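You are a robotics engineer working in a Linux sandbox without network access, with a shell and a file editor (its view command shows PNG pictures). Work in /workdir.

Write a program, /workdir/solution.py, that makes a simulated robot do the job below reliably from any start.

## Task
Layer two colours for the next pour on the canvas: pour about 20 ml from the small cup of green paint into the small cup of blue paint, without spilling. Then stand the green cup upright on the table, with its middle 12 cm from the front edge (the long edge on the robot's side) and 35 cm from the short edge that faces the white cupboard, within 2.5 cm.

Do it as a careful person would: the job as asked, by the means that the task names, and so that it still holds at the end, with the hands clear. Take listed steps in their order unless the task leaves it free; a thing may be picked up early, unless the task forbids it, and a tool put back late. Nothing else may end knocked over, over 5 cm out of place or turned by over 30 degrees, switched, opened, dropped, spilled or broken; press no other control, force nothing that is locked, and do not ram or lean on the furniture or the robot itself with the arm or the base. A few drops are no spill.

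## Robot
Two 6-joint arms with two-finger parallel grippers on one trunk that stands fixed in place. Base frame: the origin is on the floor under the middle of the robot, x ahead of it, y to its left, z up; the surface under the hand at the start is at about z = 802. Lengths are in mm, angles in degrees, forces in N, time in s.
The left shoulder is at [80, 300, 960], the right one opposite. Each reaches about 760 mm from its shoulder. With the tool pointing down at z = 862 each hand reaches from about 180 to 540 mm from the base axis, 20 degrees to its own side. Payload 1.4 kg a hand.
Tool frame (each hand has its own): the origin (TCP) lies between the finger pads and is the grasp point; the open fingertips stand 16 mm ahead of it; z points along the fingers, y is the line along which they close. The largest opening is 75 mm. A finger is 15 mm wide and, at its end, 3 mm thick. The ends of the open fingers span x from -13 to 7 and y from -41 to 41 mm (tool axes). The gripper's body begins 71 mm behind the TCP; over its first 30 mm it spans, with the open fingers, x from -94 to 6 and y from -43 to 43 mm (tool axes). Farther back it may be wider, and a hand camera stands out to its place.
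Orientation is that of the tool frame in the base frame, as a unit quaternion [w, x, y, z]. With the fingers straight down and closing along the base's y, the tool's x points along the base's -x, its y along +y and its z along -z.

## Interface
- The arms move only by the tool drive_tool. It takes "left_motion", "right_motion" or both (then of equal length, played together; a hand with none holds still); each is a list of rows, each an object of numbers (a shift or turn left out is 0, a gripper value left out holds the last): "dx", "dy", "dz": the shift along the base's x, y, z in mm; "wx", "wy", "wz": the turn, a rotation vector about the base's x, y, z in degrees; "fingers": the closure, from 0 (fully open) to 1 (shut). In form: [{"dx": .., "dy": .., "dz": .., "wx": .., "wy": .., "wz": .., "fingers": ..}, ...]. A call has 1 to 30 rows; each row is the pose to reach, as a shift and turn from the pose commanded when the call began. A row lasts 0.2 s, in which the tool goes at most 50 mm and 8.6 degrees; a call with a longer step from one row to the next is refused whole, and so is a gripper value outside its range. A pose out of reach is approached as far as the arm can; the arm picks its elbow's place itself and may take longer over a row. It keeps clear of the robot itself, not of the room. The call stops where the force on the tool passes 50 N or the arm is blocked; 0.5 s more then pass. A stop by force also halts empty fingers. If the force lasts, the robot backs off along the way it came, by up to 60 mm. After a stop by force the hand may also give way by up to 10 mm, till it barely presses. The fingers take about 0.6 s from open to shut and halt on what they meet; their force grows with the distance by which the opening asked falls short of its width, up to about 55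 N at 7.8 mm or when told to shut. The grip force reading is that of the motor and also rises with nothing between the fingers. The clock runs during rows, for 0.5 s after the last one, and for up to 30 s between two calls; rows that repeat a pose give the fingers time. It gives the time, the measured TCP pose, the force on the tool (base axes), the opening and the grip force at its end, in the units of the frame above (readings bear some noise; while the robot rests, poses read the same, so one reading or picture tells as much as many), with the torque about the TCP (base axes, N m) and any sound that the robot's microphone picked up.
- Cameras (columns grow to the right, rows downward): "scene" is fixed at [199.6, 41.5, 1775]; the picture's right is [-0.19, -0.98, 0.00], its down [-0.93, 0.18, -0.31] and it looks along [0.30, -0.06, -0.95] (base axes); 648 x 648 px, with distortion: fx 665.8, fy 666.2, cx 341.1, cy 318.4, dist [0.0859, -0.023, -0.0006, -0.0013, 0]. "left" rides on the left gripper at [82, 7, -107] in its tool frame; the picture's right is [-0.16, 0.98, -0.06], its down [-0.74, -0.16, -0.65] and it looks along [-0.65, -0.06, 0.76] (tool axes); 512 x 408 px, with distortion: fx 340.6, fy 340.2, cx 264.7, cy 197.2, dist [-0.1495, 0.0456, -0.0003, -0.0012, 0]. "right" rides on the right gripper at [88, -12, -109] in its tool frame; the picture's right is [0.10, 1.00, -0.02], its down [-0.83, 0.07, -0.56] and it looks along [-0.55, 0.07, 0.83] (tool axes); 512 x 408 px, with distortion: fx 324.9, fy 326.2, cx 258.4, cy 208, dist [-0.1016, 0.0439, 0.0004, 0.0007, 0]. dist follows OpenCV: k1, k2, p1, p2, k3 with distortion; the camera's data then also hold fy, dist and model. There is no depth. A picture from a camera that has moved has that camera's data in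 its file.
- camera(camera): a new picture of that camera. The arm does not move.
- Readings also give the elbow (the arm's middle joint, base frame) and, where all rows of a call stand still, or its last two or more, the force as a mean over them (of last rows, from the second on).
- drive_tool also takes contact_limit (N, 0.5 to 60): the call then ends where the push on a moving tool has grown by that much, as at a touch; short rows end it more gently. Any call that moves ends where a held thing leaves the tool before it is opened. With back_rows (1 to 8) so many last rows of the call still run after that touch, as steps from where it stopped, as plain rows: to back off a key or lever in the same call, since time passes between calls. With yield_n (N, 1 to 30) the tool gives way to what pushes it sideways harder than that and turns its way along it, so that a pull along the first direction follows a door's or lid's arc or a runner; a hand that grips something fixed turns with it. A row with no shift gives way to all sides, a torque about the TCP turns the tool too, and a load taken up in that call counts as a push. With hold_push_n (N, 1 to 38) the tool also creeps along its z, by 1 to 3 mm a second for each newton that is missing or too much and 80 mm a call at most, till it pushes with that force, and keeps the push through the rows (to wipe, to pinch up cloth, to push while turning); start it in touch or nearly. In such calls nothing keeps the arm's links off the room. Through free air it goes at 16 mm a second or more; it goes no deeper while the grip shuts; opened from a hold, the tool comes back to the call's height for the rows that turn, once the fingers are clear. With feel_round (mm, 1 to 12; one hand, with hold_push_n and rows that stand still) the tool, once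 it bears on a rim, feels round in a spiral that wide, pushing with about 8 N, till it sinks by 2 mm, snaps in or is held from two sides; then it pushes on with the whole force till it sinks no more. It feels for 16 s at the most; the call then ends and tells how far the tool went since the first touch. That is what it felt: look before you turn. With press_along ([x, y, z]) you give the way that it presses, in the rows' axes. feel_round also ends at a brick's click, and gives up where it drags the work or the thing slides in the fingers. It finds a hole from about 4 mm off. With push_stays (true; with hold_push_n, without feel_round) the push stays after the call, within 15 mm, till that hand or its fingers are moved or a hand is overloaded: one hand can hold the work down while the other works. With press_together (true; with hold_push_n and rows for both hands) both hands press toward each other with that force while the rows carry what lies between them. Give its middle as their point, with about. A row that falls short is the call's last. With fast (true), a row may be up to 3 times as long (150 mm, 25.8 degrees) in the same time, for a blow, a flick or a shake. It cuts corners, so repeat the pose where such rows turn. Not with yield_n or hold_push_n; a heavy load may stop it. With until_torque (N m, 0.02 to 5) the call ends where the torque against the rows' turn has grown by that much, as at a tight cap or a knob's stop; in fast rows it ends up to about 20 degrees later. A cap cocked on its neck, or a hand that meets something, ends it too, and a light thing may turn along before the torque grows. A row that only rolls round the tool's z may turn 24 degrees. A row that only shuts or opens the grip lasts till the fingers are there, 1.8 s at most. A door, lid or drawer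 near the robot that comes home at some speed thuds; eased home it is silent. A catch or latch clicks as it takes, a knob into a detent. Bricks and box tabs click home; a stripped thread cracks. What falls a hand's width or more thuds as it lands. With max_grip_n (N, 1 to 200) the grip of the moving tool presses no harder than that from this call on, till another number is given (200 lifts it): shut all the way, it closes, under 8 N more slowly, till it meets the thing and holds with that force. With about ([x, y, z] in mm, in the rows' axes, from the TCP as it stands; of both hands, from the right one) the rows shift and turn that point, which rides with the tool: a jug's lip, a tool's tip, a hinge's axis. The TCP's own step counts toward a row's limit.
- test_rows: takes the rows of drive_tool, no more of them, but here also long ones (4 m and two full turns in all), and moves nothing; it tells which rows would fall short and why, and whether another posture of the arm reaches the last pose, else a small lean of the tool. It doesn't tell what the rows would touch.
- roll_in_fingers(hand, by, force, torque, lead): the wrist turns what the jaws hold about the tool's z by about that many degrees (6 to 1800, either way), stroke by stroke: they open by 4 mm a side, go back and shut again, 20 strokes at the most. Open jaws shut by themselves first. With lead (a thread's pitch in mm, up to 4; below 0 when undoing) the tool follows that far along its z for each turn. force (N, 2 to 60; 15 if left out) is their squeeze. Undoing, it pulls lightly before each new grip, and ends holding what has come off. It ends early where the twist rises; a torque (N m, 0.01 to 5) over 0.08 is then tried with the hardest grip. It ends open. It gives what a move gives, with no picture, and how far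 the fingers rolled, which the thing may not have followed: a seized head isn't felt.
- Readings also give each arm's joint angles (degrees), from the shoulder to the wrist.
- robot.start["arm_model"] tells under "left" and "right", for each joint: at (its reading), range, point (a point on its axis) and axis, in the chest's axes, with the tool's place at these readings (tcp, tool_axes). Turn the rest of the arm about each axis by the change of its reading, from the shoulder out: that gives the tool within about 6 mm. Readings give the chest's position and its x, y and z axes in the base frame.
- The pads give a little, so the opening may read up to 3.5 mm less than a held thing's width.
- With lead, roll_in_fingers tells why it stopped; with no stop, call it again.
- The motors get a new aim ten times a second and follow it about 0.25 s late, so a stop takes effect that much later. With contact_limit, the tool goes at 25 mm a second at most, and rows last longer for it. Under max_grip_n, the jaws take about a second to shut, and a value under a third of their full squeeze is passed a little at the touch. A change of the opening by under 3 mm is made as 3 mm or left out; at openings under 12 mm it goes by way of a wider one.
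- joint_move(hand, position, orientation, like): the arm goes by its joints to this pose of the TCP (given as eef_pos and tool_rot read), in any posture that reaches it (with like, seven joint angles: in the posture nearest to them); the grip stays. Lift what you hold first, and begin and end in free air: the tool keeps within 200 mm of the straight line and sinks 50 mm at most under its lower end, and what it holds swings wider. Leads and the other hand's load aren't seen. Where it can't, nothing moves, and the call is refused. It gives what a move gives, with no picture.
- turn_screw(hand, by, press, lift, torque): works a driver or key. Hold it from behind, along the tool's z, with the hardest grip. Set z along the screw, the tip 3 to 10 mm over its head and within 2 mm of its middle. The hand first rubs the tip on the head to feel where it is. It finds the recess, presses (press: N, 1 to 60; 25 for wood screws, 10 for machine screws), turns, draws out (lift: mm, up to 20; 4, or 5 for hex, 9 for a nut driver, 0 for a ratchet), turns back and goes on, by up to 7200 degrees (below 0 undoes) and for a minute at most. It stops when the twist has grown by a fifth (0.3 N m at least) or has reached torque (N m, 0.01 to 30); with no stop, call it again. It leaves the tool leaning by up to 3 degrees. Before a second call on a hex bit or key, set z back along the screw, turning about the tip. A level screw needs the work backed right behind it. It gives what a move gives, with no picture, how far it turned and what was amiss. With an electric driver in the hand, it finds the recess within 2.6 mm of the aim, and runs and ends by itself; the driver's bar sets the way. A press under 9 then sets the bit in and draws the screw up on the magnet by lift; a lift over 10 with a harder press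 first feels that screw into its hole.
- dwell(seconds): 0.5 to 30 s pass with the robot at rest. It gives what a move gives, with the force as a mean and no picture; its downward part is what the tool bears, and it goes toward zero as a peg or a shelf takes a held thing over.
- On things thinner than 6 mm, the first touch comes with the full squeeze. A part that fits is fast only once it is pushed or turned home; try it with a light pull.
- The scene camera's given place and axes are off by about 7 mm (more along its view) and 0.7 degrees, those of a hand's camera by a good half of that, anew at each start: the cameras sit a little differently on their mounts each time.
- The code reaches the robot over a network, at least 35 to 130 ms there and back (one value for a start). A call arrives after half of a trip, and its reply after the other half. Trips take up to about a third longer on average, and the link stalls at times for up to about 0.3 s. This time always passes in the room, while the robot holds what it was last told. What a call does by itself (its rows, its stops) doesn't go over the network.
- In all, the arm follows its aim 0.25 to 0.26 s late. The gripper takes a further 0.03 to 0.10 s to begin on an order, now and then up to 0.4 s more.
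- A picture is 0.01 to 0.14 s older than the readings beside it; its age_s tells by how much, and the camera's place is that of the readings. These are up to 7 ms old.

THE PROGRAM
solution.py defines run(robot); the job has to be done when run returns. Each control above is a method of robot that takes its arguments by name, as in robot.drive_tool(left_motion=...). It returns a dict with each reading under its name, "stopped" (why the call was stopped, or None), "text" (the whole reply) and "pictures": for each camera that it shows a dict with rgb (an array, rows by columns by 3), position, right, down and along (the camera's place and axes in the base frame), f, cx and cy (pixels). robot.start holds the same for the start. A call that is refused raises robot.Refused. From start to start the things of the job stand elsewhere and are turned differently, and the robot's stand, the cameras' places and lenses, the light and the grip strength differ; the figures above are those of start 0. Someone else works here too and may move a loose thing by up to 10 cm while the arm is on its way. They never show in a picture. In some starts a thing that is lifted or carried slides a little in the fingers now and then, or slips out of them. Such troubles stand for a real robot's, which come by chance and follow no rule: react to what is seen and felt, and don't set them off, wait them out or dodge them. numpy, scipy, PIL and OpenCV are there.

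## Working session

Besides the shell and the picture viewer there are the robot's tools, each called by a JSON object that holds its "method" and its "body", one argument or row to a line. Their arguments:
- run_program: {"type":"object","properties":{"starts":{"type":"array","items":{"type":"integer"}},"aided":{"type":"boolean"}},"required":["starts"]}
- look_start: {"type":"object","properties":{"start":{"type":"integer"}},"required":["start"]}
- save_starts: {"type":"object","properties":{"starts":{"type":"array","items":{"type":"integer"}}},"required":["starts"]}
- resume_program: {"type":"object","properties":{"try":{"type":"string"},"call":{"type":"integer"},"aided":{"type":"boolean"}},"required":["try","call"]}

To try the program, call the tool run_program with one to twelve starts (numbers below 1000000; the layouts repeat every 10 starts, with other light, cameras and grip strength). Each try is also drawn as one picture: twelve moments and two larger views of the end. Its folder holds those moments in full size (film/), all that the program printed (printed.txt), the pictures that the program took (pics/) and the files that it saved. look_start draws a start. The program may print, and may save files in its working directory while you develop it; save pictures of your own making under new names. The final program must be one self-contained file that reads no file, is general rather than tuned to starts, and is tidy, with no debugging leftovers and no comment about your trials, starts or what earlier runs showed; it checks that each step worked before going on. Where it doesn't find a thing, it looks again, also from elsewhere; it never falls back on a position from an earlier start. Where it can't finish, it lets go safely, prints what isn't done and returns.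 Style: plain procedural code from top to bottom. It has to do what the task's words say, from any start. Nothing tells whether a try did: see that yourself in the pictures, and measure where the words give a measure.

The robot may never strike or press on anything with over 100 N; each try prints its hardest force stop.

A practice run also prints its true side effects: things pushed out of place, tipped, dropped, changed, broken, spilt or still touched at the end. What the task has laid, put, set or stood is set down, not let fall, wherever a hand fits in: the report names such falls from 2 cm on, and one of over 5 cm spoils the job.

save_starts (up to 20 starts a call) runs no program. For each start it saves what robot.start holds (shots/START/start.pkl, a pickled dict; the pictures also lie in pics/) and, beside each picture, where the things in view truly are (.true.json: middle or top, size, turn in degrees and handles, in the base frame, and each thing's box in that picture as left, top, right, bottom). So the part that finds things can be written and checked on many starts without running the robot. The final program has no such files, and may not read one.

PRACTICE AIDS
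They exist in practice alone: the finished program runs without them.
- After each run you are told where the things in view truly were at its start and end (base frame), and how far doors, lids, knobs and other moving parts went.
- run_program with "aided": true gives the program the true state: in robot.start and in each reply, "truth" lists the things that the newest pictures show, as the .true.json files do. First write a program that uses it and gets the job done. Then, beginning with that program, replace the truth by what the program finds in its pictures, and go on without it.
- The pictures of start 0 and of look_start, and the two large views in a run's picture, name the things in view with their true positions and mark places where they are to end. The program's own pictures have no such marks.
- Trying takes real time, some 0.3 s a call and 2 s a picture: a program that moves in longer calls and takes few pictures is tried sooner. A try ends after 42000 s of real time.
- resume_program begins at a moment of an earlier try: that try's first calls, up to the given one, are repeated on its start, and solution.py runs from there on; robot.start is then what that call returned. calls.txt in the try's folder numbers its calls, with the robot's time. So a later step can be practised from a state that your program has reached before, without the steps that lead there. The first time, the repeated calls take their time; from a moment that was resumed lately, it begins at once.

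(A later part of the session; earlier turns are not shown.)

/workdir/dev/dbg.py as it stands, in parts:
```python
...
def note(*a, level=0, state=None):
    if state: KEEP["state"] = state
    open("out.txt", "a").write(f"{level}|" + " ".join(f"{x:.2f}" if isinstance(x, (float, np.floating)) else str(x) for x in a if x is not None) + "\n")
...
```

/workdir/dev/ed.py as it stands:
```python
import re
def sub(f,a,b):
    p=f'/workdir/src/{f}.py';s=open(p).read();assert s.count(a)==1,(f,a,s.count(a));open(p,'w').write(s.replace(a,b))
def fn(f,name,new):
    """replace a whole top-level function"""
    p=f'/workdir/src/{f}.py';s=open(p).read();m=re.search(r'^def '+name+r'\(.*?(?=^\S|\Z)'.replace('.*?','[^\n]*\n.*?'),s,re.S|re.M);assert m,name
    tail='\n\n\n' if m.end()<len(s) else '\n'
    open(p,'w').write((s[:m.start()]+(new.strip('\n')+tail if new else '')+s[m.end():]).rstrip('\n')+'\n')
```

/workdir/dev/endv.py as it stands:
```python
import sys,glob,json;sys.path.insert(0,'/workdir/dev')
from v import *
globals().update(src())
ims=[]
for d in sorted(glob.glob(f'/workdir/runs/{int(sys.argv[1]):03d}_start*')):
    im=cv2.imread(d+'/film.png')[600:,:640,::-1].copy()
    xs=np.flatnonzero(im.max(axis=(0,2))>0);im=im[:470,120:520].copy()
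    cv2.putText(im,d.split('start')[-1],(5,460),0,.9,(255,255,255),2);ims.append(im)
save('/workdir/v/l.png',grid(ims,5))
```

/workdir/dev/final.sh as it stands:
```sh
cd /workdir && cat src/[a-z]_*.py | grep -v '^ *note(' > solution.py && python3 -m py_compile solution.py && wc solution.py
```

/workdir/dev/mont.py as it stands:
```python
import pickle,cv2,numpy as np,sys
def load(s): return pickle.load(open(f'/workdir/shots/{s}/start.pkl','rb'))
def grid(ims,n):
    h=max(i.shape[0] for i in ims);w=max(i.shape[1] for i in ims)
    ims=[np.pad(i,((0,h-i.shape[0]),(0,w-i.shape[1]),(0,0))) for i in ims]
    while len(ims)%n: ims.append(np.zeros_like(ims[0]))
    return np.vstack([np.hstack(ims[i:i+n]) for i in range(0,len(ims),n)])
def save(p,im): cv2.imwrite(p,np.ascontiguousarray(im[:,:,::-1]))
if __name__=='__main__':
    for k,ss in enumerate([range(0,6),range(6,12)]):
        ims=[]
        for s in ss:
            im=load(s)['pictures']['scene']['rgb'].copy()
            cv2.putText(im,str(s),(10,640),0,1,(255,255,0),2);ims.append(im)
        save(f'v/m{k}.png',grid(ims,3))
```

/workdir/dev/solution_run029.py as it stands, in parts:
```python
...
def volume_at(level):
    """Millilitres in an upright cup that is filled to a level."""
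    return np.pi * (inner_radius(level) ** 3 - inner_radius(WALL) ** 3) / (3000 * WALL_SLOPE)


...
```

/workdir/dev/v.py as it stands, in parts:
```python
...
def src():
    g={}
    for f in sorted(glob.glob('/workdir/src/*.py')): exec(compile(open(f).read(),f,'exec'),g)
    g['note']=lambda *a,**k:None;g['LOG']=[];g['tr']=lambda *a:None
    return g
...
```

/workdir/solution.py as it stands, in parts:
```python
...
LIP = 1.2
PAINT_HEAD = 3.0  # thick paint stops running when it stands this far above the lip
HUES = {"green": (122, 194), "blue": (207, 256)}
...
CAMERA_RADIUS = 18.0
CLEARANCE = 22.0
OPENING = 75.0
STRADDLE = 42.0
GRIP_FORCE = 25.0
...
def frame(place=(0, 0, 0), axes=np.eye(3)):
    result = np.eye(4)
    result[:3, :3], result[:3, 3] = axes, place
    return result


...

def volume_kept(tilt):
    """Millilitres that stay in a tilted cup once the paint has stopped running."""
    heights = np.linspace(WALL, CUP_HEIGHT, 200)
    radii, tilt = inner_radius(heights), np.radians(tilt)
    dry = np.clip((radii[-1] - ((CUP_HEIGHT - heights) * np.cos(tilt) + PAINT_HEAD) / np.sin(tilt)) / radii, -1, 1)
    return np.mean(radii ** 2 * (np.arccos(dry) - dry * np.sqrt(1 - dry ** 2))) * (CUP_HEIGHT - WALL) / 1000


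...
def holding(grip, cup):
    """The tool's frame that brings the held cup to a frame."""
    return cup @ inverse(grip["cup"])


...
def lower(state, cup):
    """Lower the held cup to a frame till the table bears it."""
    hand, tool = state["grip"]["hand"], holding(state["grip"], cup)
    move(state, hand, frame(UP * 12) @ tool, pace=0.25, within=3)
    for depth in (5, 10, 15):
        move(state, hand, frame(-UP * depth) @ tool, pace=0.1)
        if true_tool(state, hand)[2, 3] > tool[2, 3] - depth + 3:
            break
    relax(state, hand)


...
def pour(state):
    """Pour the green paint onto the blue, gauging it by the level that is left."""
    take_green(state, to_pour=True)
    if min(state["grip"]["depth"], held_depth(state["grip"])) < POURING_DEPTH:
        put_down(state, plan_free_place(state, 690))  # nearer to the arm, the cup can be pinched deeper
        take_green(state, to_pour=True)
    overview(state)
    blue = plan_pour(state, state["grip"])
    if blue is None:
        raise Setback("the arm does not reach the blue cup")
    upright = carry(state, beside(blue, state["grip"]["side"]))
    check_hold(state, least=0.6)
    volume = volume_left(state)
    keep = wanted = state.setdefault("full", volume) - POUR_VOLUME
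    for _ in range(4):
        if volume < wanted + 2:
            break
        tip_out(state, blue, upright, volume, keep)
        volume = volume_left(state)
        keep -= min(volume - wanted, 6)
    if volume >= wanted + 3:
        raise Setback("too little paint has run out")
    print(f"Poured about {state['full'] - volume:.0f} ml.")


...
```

View /workdir/v/l.png

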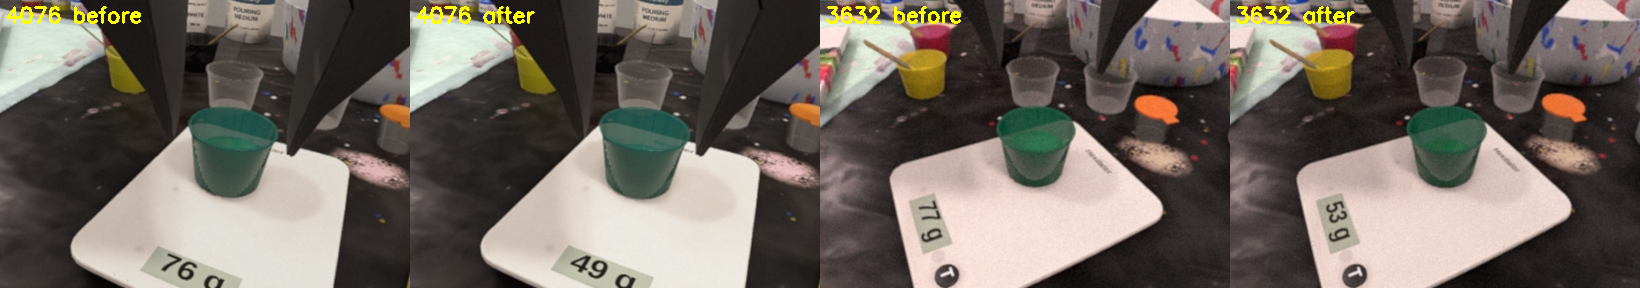

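```bash
cd /workdir && for d in runs/019_* runs/020_* runs/021_*; do echo == $d; grep -E '^0\|(levels|tipped|V )' $d/out.txt | cut -c1-130; done; python3 - <<'EOF'
import sys,re;sys.path.insert(0,'/workdir/dev')
from v import *
globals().update(src())
# standing-cup levels before and after the pour, and the tilt history of each pour
for r in (22,23,24,27,28,30):
  for d in sorted(glob.glob(f'runs/{r:03d}_start*')):
    s=d.split('start')[-1];o=open(d+'/out.txt').read();a,b=o.split('0|tipped')[0],o.split('0|tipped')[-1]
    def lv(t,kind): return [float(m) for m in re.findall(kind+r'[^\n]*\n1\|    level (\S+)',t)]
    f=lambda x: '%.1f'%volume_at(np.median(x)) if x else '-'
    n=re.findall(r'nudge (\[.*?\]) (\[.*?\])',a.split('errors')[-1])
    print(r,s,'stand',f(lv(a,'sight')),f(lv(b,'sight')),'held',f(lv(a,'hold')),f(lv(b,'hold')),'keep',re.findall(r'keep (\S+)',b)[0],'nudges',[round(float(x[1][1:-1].split()[0]),1) for x in n])
EOF
```

```text
== runs/019_start13
0|levels [19.1 19.2 20.  19.8 18.8 19.  19.5 20.1 19.9] 45.52
0|V 45.52
== runs/019_start15
0|levels [25.6 25.5 26.9 26.  25.2 25.6 25.6 25.8] 62.55
0|V 62.55
0|levels [25.6 25.5 26.9 26.  25.2 25.6 25.6 25.8 25.4 25.4 25.4 25.6 25.2] 62.55
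0|V 62.55
0|levels [25.6 25.5 26.9 26.  25.2 25.6 25.6 25.8 25.4 25.4 25.4 25.6 25.2 25.6 25.  25.4 25.1] 62.19
0|V 62.19
0|levels [25.6 25.5 26.9 26.  25.2 25.6 25.6 25.8 25.4 25.4 25.4 25.6 25.2 25.6 25.  25.4 25.1 24.9 25.1 25.2 25.1] 61.84
0|V 61.84
== runs/020_start15
0|levels [25.  25.1 27.  26.2 25.2 25.2 25.8 25. ] 61.48
0|V 61.48
== runs/021_start13
0|levels [19.1 19.  20.  19.9 19.4 19.9 18.4 19.2 20.  19.9 19.8] 46.20
0|tipped 29 asked 61.17 got 60.94 keep 25.70 ('TRUE', [553.0, 29.0, 900.0], 62, [854.0, 945.0])
0|levels [12.1 12.  12. ] 26.02
== runs/021_start15
0|levels [25.6 25.4 27.  26.4 25.1 24.8 25.4 25.5 25.4] 61.84
0|tipped 31 asked 52.66 got 52.63 keep 41.34 ('TRUE', [512.0, 20.0, 901.0], 52, [846.0, 956.0])
0|levels [17.5 17.5 17.4] 40.18
22 10 stand 46.2 28.8 held 47.2 27.3 keep 26.71 nudges [-0.6, 0.1]
22 14 stand 50.8 31.7 held 50.6 30.6 keep 30.63 nudges [0.0, -0.3]
22 16 stand 61.7 39.9 held 61.9 40.3 keep 41.84 nudges [-0.1, 0.3]
22 19 stand 44.2 26.0 held 45.2 24.8 keep 24.85 nudges [-0.3, -0.1]
22 21 stand 55.5 34.0 held 55.5 33.3 keep 35.48 nudges [-0.6, 0.0]
22 27 stand 59.0 38.5 held 58.6 37.9 keep 38.82 nudges [-0.3, 0.1]
22 29 stand 59.7 40.2 held 60.6 38.5 keep 40.41 nudges [-0.6, 0.2]
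22 31 stand 56.2 34.6 held 55.6 33.0 keep 35.83 nudges [0.0, 0.1]
23 32 stand 47.4 27.4 held 48.9 27.4 keep 28.06 nudges [-0.2, -0.3]
23 33 stand 52.7 28.8 held 55.1 28.5 keep 32.70 nudges [-0.5, -0.1]
23 35 stand 50.1 30.4 held 50.3 28.9 keep 30.29 nudges [-0.2, 0.0]
23 36 stand 44.8 22.9 held 44.5 24.1 keep 24.18 nudges [-0.3, -0.4]
24 32 stand 47.9 30.1 held 48.6 28.7 keep 28.40 nudges [-0.2, -0.1, 0.1]
24 34 stand 57.6 37.2 held 57.2 37.1 keep 37.94 nudges [-0.1, 0.2]
24 37 stand 46.5 27.6 held 46.2 25.9 keep 26.20 nudges [-0.5, -0.3, 0.0]
24 38 stand 44.5 25.1 held 45.2 24.3 keep 24.51 nudges [-0.2, 0.4]
27 218 stand 47.2 33.0 held 47.6 27.0 keep 27.21 nudges [-0.8, -0.2, 0.0]
27 219 stand 60.4 39.2 held 61.5 39.2 keep 40.41 nudges [-0.3, 0.1]
28 210 stand 52.4 32.4 held 52.0 31.1 keep 32.01 nudges [-0.1, 0.3]
28 218 stand 47.2 23.8 held 46.9 22.8 keep 27.21 nudges [0.1, 0.1]
28 219 stand 60.1 40.5 held 60.2 40.0 keep 40.06 nudges [-0.4, 0.2]
28 221 stand 47.1 27.6 held 42.0 26.2 keep 26.37 nudges [-0.2, 0.1]
28 38 stand 44.8 26.0 held 44.7 25.1 keep 24.85 nudges [-0.2, -0.0]
30 3632 stand 58.6 - held 58.3 36.9 keep 38.64 nudges [-0.7, -0.0]
30 4076 stand 57.0 - held 57.2 32.8 keep 37.23 nudges [-0.1, -0.3]
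```

```bash
cd /workdir && python3 - <<'EOF'
import sys;sys.path.insert(0,'/workdir/dev')
from ed import *
from v import src
g=src();a=[g['volume_kept'](t) for t in (53,57,62)]
sub('a_head','PAINT_HEAD = 3.0','PAINT_HEAD = 2.6')
sub('a_head','CLEARANCE = 22.0\n','CLEARANCE = 22.0\nSETTLING = 4.0  # the soft arm pushes a cup on by this much as it comes to rest on it\n')
sub('g_task','''    hand, tool = state["grip"]["hand"], holding(state["grip"], cup)
''','''    hand, tool = state["grip"]["hand"], holding(state["grip"], cup @ frame([-SETTLING, 0, 0]))
''')
sub('g_task','if volume >= wanted + 3:','if volume >= wanted + 4:')
sub('g_task','if volume < wanted + 2:','if volume < wanted + 3:')
g=src();print([round(g['volume_kept'](t)-x,2) for t,x in zip((53,57,62),a)])
EOF
sh dev/final.sh && cp solution.py dev/solution_run032.py; grep -c "note(\|LOG\|truth\|open(" solution.py
```

```text
[np.float64(-1.31), np.float64(-1.21), np.float64(-1.09)]
 1239  7404 59232 solution.py
0
```

{"method": "run_program", "body": {
  "starts": [51230,52341,53452,54563,55674,56785,57896,58907,59018,60129]
}}

```text
start 51230: the program ran to its end; ended at 214 s after 134 calls; force stops 0; side effects: none; picture: runs/032_start51230/film.png
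truly, at the start (base frame, mm): green paint cup middle [702.0, -57.0, 828.0], turned -149.0 degrees; blue paint cup middle [481.0, 63.0, 828.0], turned -93.0 degrees; painting table middle [803.0, 292.0, 402.0], turned -96.0 degrees; sponge middle [528.0, -430.0, 818.0]; scale tare button middle [592.0, -370.0, 821.0], slid to -0.0 (shut 0.0, open 2.0); scale middle [622.0, -273.0, 811.0], turned -49.0 degrees; spray bottle trigger middle [687.0, -465.0, 969.0], turned to -0.0 degrees (shut 0.0, open 20.0); water spray bottle middle [697.0, -492.0, 907.0], turned -69.0 degrees; orange pot lid middle [754.0, -381.0, 844.0], turned to -0.0 degrees (shut 0.0, open 130.0); orange-lidded pot middle [755.0, -380.0, 822.0], turned -47.0 degrees; clear mixing cup middle [831.0, -316.0, 828.0], turned -99.0 degrees; clear mixing cup middle [828.0, -219.0, 828.0], turned -98.0 degrees
truly, at the end (base frame, mm): green paint cup middle [370.0, -158.0, 828.0], turned -137.0 degrees; blue paint cup middle [481.0, 63.0, 828.0], turned -93.0 degrees; painting table middle [803.0, 292.0, 402.0], turned -96.0 degrees; sponge middle [528.0, -430.0, 818.0]; scale tare button middle [592.0, -370.0, 821.0], slid to -0.0 (shut 0.0, open 2.0); scale middle [622.0, -273.0, 811.0], turned -49.0 degrees; spray bottle trigger middle [687.0, -465.0, 969.0], turned to -0.0 degrees (shut 0.0, open 20.0); water spray bottle middle [697.0, -492.0, 907.0], turned -69.0 degrees; orange pot lid middle [754.0, -381.0, 844.0], turned to -0.0 degrees (shut 0.0, open 130.0)
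truly, parts that move: scale tare button slides from 0 (shut) to 2 (open) mm: -0 at the start, -0 to -0 on the way, -0 at the end; spray bottle trigger turns from 0 (shut) to 20 (open) degrees: -0 at the start, -0 to -0 on the way, -0 at the end; orange pot lid turns from 0 (shut) to 130 (open) degrees: -0 at the start, -0 to -0 on the way, -0 at the end; purple pot lid turns from 0 (shut) to 130 (open) degrees: -0 at the start, -0 to -0 on the way, -0 at the end
Poured about 22 ml.
Setback: the green cup stands 13 mm from its place.
The green cup stands 4 mm from its place.

start 52341: the program ran to its end; ended at 319 s after 186 calls; force stops 0; side effects: none; picture: runs/032_start52341/film.png
truly, at the start (base frame, mm): green paint cup middle [742.0, 23.0, 826.0], turned -107.0 degrees; blue paint cup middle [498.0, 130.0, 826.0], turned 157.0 degrees; painting table middle [825.0, 336.0, 399.0], turned -92.0 degrees; sponge middle [596.0, -427.0, 816.0]; scale tare button middle [641.0, -340.0, 818.0], slid to -0.0 (shut 0.0, open 2.0); scale middle [673.0, -243.0, 808.0], turned -51.0 degrees; spray bottle trigger middle [770.0, -390.0, 966.0], turned to -0.0 degrees (shut 0.0, open 20.0); water spray bottle middle [785.0, -415.0, 904.0], turned -59.0 degrees; orange pot lid middle [829.0, -354.0, 841.0], turned to -0.0 degrees (shut 0.0, open 130.0); orange-lidded pot middle [830.0, -353.0, 819.0], turned -74.0 degrees
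truly, at the end (base frame, mm): green paint cup middle [431.0, -148.0, 826.0], turned -123.0 degrees; blue paint cup middle [498.0, 130.0, 826.0], turned 157.0 degrees; painting table middle [825.0, 336.0, 399.0], turned -92.0 degrees; sponge middle [596.0, -427.0, 816.0]; scale tare button middle [641.0, -340.0, 818.0], slid to -0.0 (shut 0.0, open 2.0); scale middle [673.0, -243.0, 808.0], turned -51.0 degrees; spray bottle trigger middle [770.0, -390.0, 966.0], turned to -0.0 degrees (shut 0.0, open 20.0)
truly, parts that move: scale tare button slides from 0 (shut) to 2 (open) mm: -0 at the start, -0 to -0 on the way, -0 at the end; spray bottle trigger turns from 0 (shut) to 20 (open) degrees: -0 at the start, -0 to -0 on the way, -0 at the end; orange pot lid turns from 0 (shut) to 130 (open) degrees: -0 at the start, -0 to -0 on the way, -0 at the end
Setback: the planned pinch is out of reach.
Setback: stopped in row 10 (left hand): the held thing left the tool; the commanded pose is now the measured one.
Setback: stopped in row 8 (left hand): the held thing left the tool; the commanded pose is now the measured one.
Setback: stopped in row 6 (left hand): the held thing left the tool; the commanded pose is now the measured one.
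Poured about 18 ml.
The green cup stands 10 mm from its place.

start 53452: the program ran to its end; ended at 177 s after 104 calls; force stops 0; side effects: none; picture: runs/032_start53452/film.png
truly, at the start (base frame, mm): green paint cup middle [702.0, -64.0, 823.0], turned -54.0 degrees; blue paint cup middle [532.0, 59.0, 823.0], turned 57.0 degrees; painting table middle [836.0, 251.0, 397.0], turned -95.0 degrees; scale tare button middle [586.0, -226.0, 816.0], slid to -0.0 (shut 0.0, open 2.0); sponge middle [548.0, -494.0, 813.0]; scale middle [680.0, -265.0, 806.0], turned -145.0 degrees; orange pot lid middle [813.0, -408.0, 839.0], turned to -0.0 degrees (shut 0.0, open 130.0); orange-lidded pot middle [814.0, -407.0, 817.0], turned -66.0 degrees
truly, at the end (base frame, mm): green paint cup middle [418.0, -217.0, 823.0], turned -63.0 degrees; blue paint cup middle [532.0, 59.0, 823.0], turned 57.0 degrees; painting table middle [836.0, 251.0, 397.0], turned -95.0 degrees; sponge middle [548.0, -494.0, 813.0]; scale tare button middle [586.0, -226.0, 816.0], slid to -0.0 (shut 0.0, open 2.0); scale middle [680.0, -265.0, 806.0], turned -145.0 degrees
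truly, parts that move: scale tare button slides from 0 (shut) to 2 (open) mm: -0 at the start, -0 to -0 on the way, -0 at the end; orange pot lid turns from 0 (shut) to 130 (open) degrees: -0 at the start, -0 to -0 on the way, -0 at the end; spray bottle trigger turns from 0 (shut) to 20 (open) degrees: -0 at the start, -0 to -0 on the way, -0 at the end
Poured about 19 ml.
The green cup stands 4 mm from its place.

start 54563: the program ran to its end; ended at 163 s after 101 calls; force stops 0; side effects: none; picture: runs/032_start54563/film.png
truly, at the start (base frame, mm): green paint cup middle [644.0, -19.0, 824.0], turned 36.0 degrees; blue paint cup middle [531.0, 59.0, 824.0], turned 137.0 degrees; painting table middle [840.0, 321.0, 398.0], turned -92.0 degrees; scale tare button middle [586.0, -242.0, 817.0], slid to -0.0 (shut 0.0, open 2.0); scale middle [684.0, -214.0, 807.0], turned -107.0 degrees; sponge middle [688.0, -420.0, 814.0]; wet canvas middle [823.0, 354.0, 815.0], turned -59.0 degrees
truly, at the end (base frame, mm): green paint cup middle [437.0, -163.0, 824.0], turned 33.0 degrees; blue paint cup middle [531.0, 59.0, 824.0], turned 137.0 degrees; painting table middle [840.0, 321.0, 398.0], turned -92.0 degrees; scale tare button middle [586.0, -242.0, 817.0], slid to -0.0 (shut 0.0, open 2.0); sponge middle [688.0, -420.0, 814.0]; scale middle [684.0, -214.0, 807.0], turned -107.0 degrees
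truly, parts that move: scale tare button slides from 0 (shut) to 2 (open) mm: -0 at the start, -0 to -0 on the way, -0 at the end; orange pot lid turns from 0 (shut) to 130 (open) degrees: -0 at the start, -0 to -0 on the way, -0 at the end; spray bottle trigger turns from 0 (shut) to 20 (open) degrees: -0 at the start, -0 to -0 on the way, -0 at the end
Poured about 21 ml.
The green cup stands 2 mm from its place.

start 55674: the program ran to its end; ended at 172 s after 99 calls; force stops 0; side effects: none; picture: runs/032_start55674/film.png
truly, at the start (base frame, mm): green paint cup middle [696.0, 99.0, 826.0], turned -23.0 degrees; blue paint cup middle [568.0, 147.0, 826.0], turned -140.0 degrees; painting table middle [809.0, 433.0, 400.0], turned -86.0 degrees; scale tare button middle [648.0, -245.0, 819.0], slid to -0.0 (shut 0.0, open 2.0); sponge middle [657.0, -341.0, 816.0]; scale middle [703.0, -158.0, 809.0], turned -65.0 degrees; spray bottle trigger middle [823.0, -332.0, 967.0], turned to -0.0 degrees (shut 0.0, open 20.0); water spray bottle middle [826.0, -361.0, 905.0], turned -83.0 degrees
truly, at the end (base frame, mm): green paint cup middle [462.0, -90.0, 826.0], turned -93.0 degrees; blue paint cup middle [568.0, 147.0, 826.0], turned -140.0 degrees; painting table middle [809.0, 433.0, 400.0], turned -86.0 degrees; scale tare button middle [648.0, -245.0, 819.0], slid to -0.0 (shut 0.0, open 2.0); sponge middle [657.0, -341.0, 816.0]; scale middle [703.0, -158.0, 809.0], turned -65.0 degrees
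truly, parts that move: scale tare button slides from 0 (shut) to 2 (open) mm: -0 at the start, -0 to -0 on the way, -0 at the end; spray bottle trigger turns from 0 (shut) to 20 (open) degrees: -0 at the start, -0 to -0 on the way, -0 at the end; orange pot lid turns from 0 (shut) to 130 (open) degrees: -0 at the start, -0 to -0 on the way, -0 at the end
Poured about 22 ml.
The green cup stands 3 mm from its place.

start 56785: the program ran to its end; ended at 223 s after 131 calls; force stops 0; side effects: none; picture: runs/032_start56785/film.png
truly, at the start (base frame, mm): green paint cup middle [694.0, -96.0, 831.0], turned 71.0 degrees; blue paint cup middle [488.0, 51.0, 831.0], turned 4.0 degrees; painting table middle [840.0, 248.0, 405.0], turned -94.0 degrees; scale tare button middle [615.0, -395.0, 824.0], slid to -0.0 (shut 0.0, open 2.0); scale middle [684.0, -320.0, 814.0], turned -75.0 degrees; sponge middle [661.0, -500.0, 821.0]; spray bottle trigger middle [756.0, -479.0, 972.0], turned to -0.0 degrees (shut 0.0, open 20.0); water spray bottle middle [770.0, -504.0, 910.0], turned -61.0 degrees
truly, at the end (base frame, mm): green paint cup middle [430.0, -221.0, 831.0], turned 67.0 degrees; blue paint cup middle [488.0, 51.0, 831.0], turned 4.0 degrees; painting table middle [840.0, 248.0, 405.0], turned -94.0 degrees; scale tare button middle [615.0, -395.0, 824.0], slid to -0.0 (shut 0.0, open 2.0); scale middle [684.0, -320.0, 814.0], turned -75.0 degrees; sponge middle [661.0, -500.0, 821.0]
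truly, parts that move: scale tare button slides from 0 (shut) to 2 (open) mm: -0 at the start, -0 to -0 on the way, -0 at the end; spray bottle trigger turns from 0 (shut) to 20 (open) degrees: -0 at the start, -0 to -0 on the way, -0 at the end; orange pot lid turns from 0 (shut) to 130 (open) degrees: -0 at the start, -0 to -0 on the way, -0 at the end
Poured about 19 ml.
The green cup stands 3 mm from its place.

start 57896: the program ran to its end; ended at 164 s after 100 calls; force stops 0; side effects: none; picture: runs/032_start57896/film.png
truly, at the start (base frame, mm): green paint cup middle [647.0, 39.0, 832.0], turned -37.0 degrees; blue paint cup middle [521.0, 118.0, 832.0], turned -88.0 degrees; painting table middle [764.0, 402.0, 405.0], turned -84.0 degrees; scale tare button middle [601.0, -200.0, 824.0], slid to -0.0 (shut 0.0, open 2.0); sponge middle [685.0, -321.0, 822.0]; scale middle [688.0, -146.0, 814.0], turned -91.0 degrees; water spray bottle middle [794.0, -355.0, 910.0], turned -110.0 degrees; wet canvas middle [787.0, 463.0, 823.0], turned -48.0 degrees
truly, at the end (base frame, mm): green paint cup middle [439.0, -139.0, 832.0], turned -42.0 degrees; blue paint cup middle [521.0, 118.0, 832.0], turned -88.0 degrees; painting table middle [764.0, 402.0, 405.0], turned -84.0 degrees; scale tare button middle [601.0, -200.0, 824.0], slid to -0.0 (shut 0.0, open 2.0); sponge middle [685.0, -321.0, 822.0]; scale middle [688.0, -146.0, 814.0], turned -91.0 degrees
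truly, parts that move: scale tare button slides from 0 (shut) to 2 (open) mm: -0 at the start, -0 to -0 on the way, -0 at the end; orange pot lid turns from 0 (shut) to 130 (open) degrees: -0 at the start, -0 to -0 on the way, -0 at the end; spray bottle trigger turns from 0 (shut) to 20 (open) degrees: -0 at the start, -0 to -0 on the way, -0 at the end
Poured about 20 ml.
The green cup stands 2 mm from its place.

start 58907: the program ran to its end; ended at 185 s after 112 calls; force stops 0; side effects: none; picture: runs/032_start58907/film.png
truly, at the start (base frame, mm): green paint cup middle [713.0, -13.0, 822.0], turned 104.0 degrees; blue paint cup middle [523.0, 127.0, 822.0], turned -17.0 degrees; painting table middle [792.0, 314.0, 396.0], turned -93.0 degrees; scale tare button middle [560.0, -152.0, 815.0], slid to -0.0 (shut 0.0, open 2.0); sponge middle [591.0, -419.0, 812.0]; scale middle [655.0, -189.0, 805.0], turned -144.0 degrees; water spray bottle middle [751.0, -448.0, 901.0], turned -120.0 degrees; spray bottle trigger middle [766.0, -423.0, 963.0], turned to -0.0 degrees (shut 0.0, open 20.0); orange pot lid middle [828.0, -384.0, 838.0], turned to -0.0 degrees (shut 0.0, open 130.0); orange-lidded pot middle [830.0, -385.0, 816.0], turned -123.0 degrees
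truly, at the end (base frame, mm): green paint cup middle [385.0, -172.0, 822.0], turned 121.0 degrees; blue paint cup middle [523.0, 127.0, 822.0], turned -17.0 degrees; painting table middle [792.0, 314.0, 396.0], turned -93.0 degrees; sponge middle [591.0, -419.0, 812.0]; scale tare button middle [560.0, -152.0, 815.0], slid to -0.0 (shut 0.0, open 2.0); scale middle [655.0, -189.0, 805.0], turned -144.0 degrees
truly, parts that move: scale tare button slides from 0 (shut) to 2 (open) mm: -0 at the start, -0 to -0 on the way, -0 at the end; spray bottle trigger turns from 0 (shut) to 20 (open) degrees: -0 at the start, -0 to -0 on the way, -0 at the end; orange pot lid turns from 0 (shut) to 130 (open) degrees: -0 at the start, -0 to -0 on the way, -0 at the end
Poured about 20 ml.
The green cup stands 2 mm from its place.

start 59018: the program ran to its end; ended at 232 s after 135 calls; force stops 0; side effects: none; picture: runs/032_start59018/film.png
truly, at the start (base frame, mm): green paint cup middle [714.0, -39.0, 823.0], turned -97.0 degrees; blue paint cup middle [441.0, 71.0, 823.0], turned 46.0 degrees; painting table middle [784.0, 287.0, 397.0], turned -93.0 degrees; scale tare button middle [566.0, -303.0, 816.0], slid to -0.0 (shut 0.0, open 2.0); sponge middle [529.0, -463.0, 813.0]; scale middle [620.0, -216.0, 806.0], turned -64.0 degrees; wet canvas middle [823.0, 261.0, 814.0], turned -97.0 degrees; white paint cup middle [655.0, 662.0, 844.0], turned -93.0 degrees; clear mixing cup middle [837.0, -307.0, 823.0], turned -88.0 degrees
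truly, at the end (base frame, mm): green paint cup middle [376.0, -196.0, 823.0], turned -74.0 degrees; blue paint cup middle [441.0, 71.0, 823.0], turned 46.0 degrees; painting table middle [784.0, 287.0, 397.0], turned -93.0 degrees; scale tare button middle [566.0, -303.0, 816.0], slid to -0.0 (shut 0.0, open 2.0); sponge middle [529.0, -463.0, 813.0]; scale middle [620.0, -216.0, 806.0], turned -64.0 degrees
truly, parts that move: scale tare button slides from 0 (shut) to 2 (open) mm: -0 at the start, -0 to -0 on the way, -0 at the end; orange pot lid turns from 0 (shut) to 130 (open) degrees: -0 at the start, -0 to -0 on the way, -0 at the end; spray bottle trigger turns from 0 (shut) to 20 (open) degrees: -0 at the start, -0 to -0 on the way, -0 at the end
Poured about 19 ml.
The green cup stands 4 mm from its place.

start 60129: the program ran to its end; ended at 230 s after 132 calls; force stops 0; side effects: none; picture: runs/032_start60129/film.png
truly, at the start (base frame, mm): green paint cup middle [745.0, -25.0, 835.0], turned -104.0 degrees; blue paint cup middle [480.0, 125.0, 835.0], turned 128.0 degrees; painting table middle [864.0, 282.0, 409.0], turned -97.0 degrees; scale tare button middle [563.0, -186.0, 828.0], slid to -0.0 (shut 0.0, open 2.0); sponge middle [579.0, -433.0, 825.0]; scale middle [664.0, -204.0, 818.0], turned -132.0 degrees; spray bottle trigger middle [710.0, -450.0, 976.0], turned to -0.0 degrees (shut 0.0, open 20.0); water spray bottle middle [721.0, -476.0, 914.0], turned -67.0 degrees; orange pot lid middle [825.0, -402.0, 851.0], turned to -0.0 degrees (shut 0.0, open 130.0); orange-lidded pot middle [826.0, -403.0, 829.0], turned -126.0 degrees
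truly, at the end (base frame, mm): green paint cup middle [432.0, -175.0, 835.0], turned -75.0 degrees; blue paint cup middle [480.0, 125.0, 835.0], turned 128.0 degrees; painting table middle [864.0, 282.0, 409.0], turned -97.0 degrees; scale tare button middle [563.0, -186.0, 828.0], slid to -0.0 (shut 0.0, open 2.0); sponge middle [579.0, -433.0, 825.0]; scale middle [664.0, -204.0, 818.0], turned -132.0 degrees; spray bottle trigger middle [710.0, -450.0, 976.0], turned to -0.0 degrees (shut 0.0, open 20.0)
truly, parts that move: scale tare button slides from 0 (shut) to 2 (open) mm: -0 at the start, -0 to -0 on the way, -0 at the end; spray bottle trigger turns from 0 (shut) to 20 (open) degrees: -0 at the start, -0 to -0 on the way, -0 at the end; orange pot lid turns from 0 (shut) to 130 (open) degrees: -0 at the start, -0 to -0 on the way, -0 at the end
Poured about 18 ml.
The green cup stands 4 mm from its place.
```

```bash
cd /workdir && ls && ls runs | tail -12 && diff solution.py dev/solution_run032.py && echo same && wc solution.py && python3 dev/endv.py 32 && cat runs/032_start52341/printed.txt
```

```text
__pycache__
dev
pics
runs
shots
solution.py
src
start0
v
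031_start3632
031_start4076
032_start51230
032_start52341
032_start53452
032_start54563
032_start55674
032_start56785
032_start57896
032_start58907
032_start59018
032_start60129
same
 1239  7404 59232 solution.py
Setback: the planned pinch is out of reach.
Setback: stopped in row 10 (left hand): the held thing left the tool; the commanded pose is now the measured one.
Setback: stopped in row 8 (left hand): the held thing left the tool; the commanded pose is now the measured one.
Setback: stopped in row 6 (left hand): the held thing left the tool; the commanded pose is now the measured one.
Poured about 18 ml.
The green cup stands 10 mm from its place.
```

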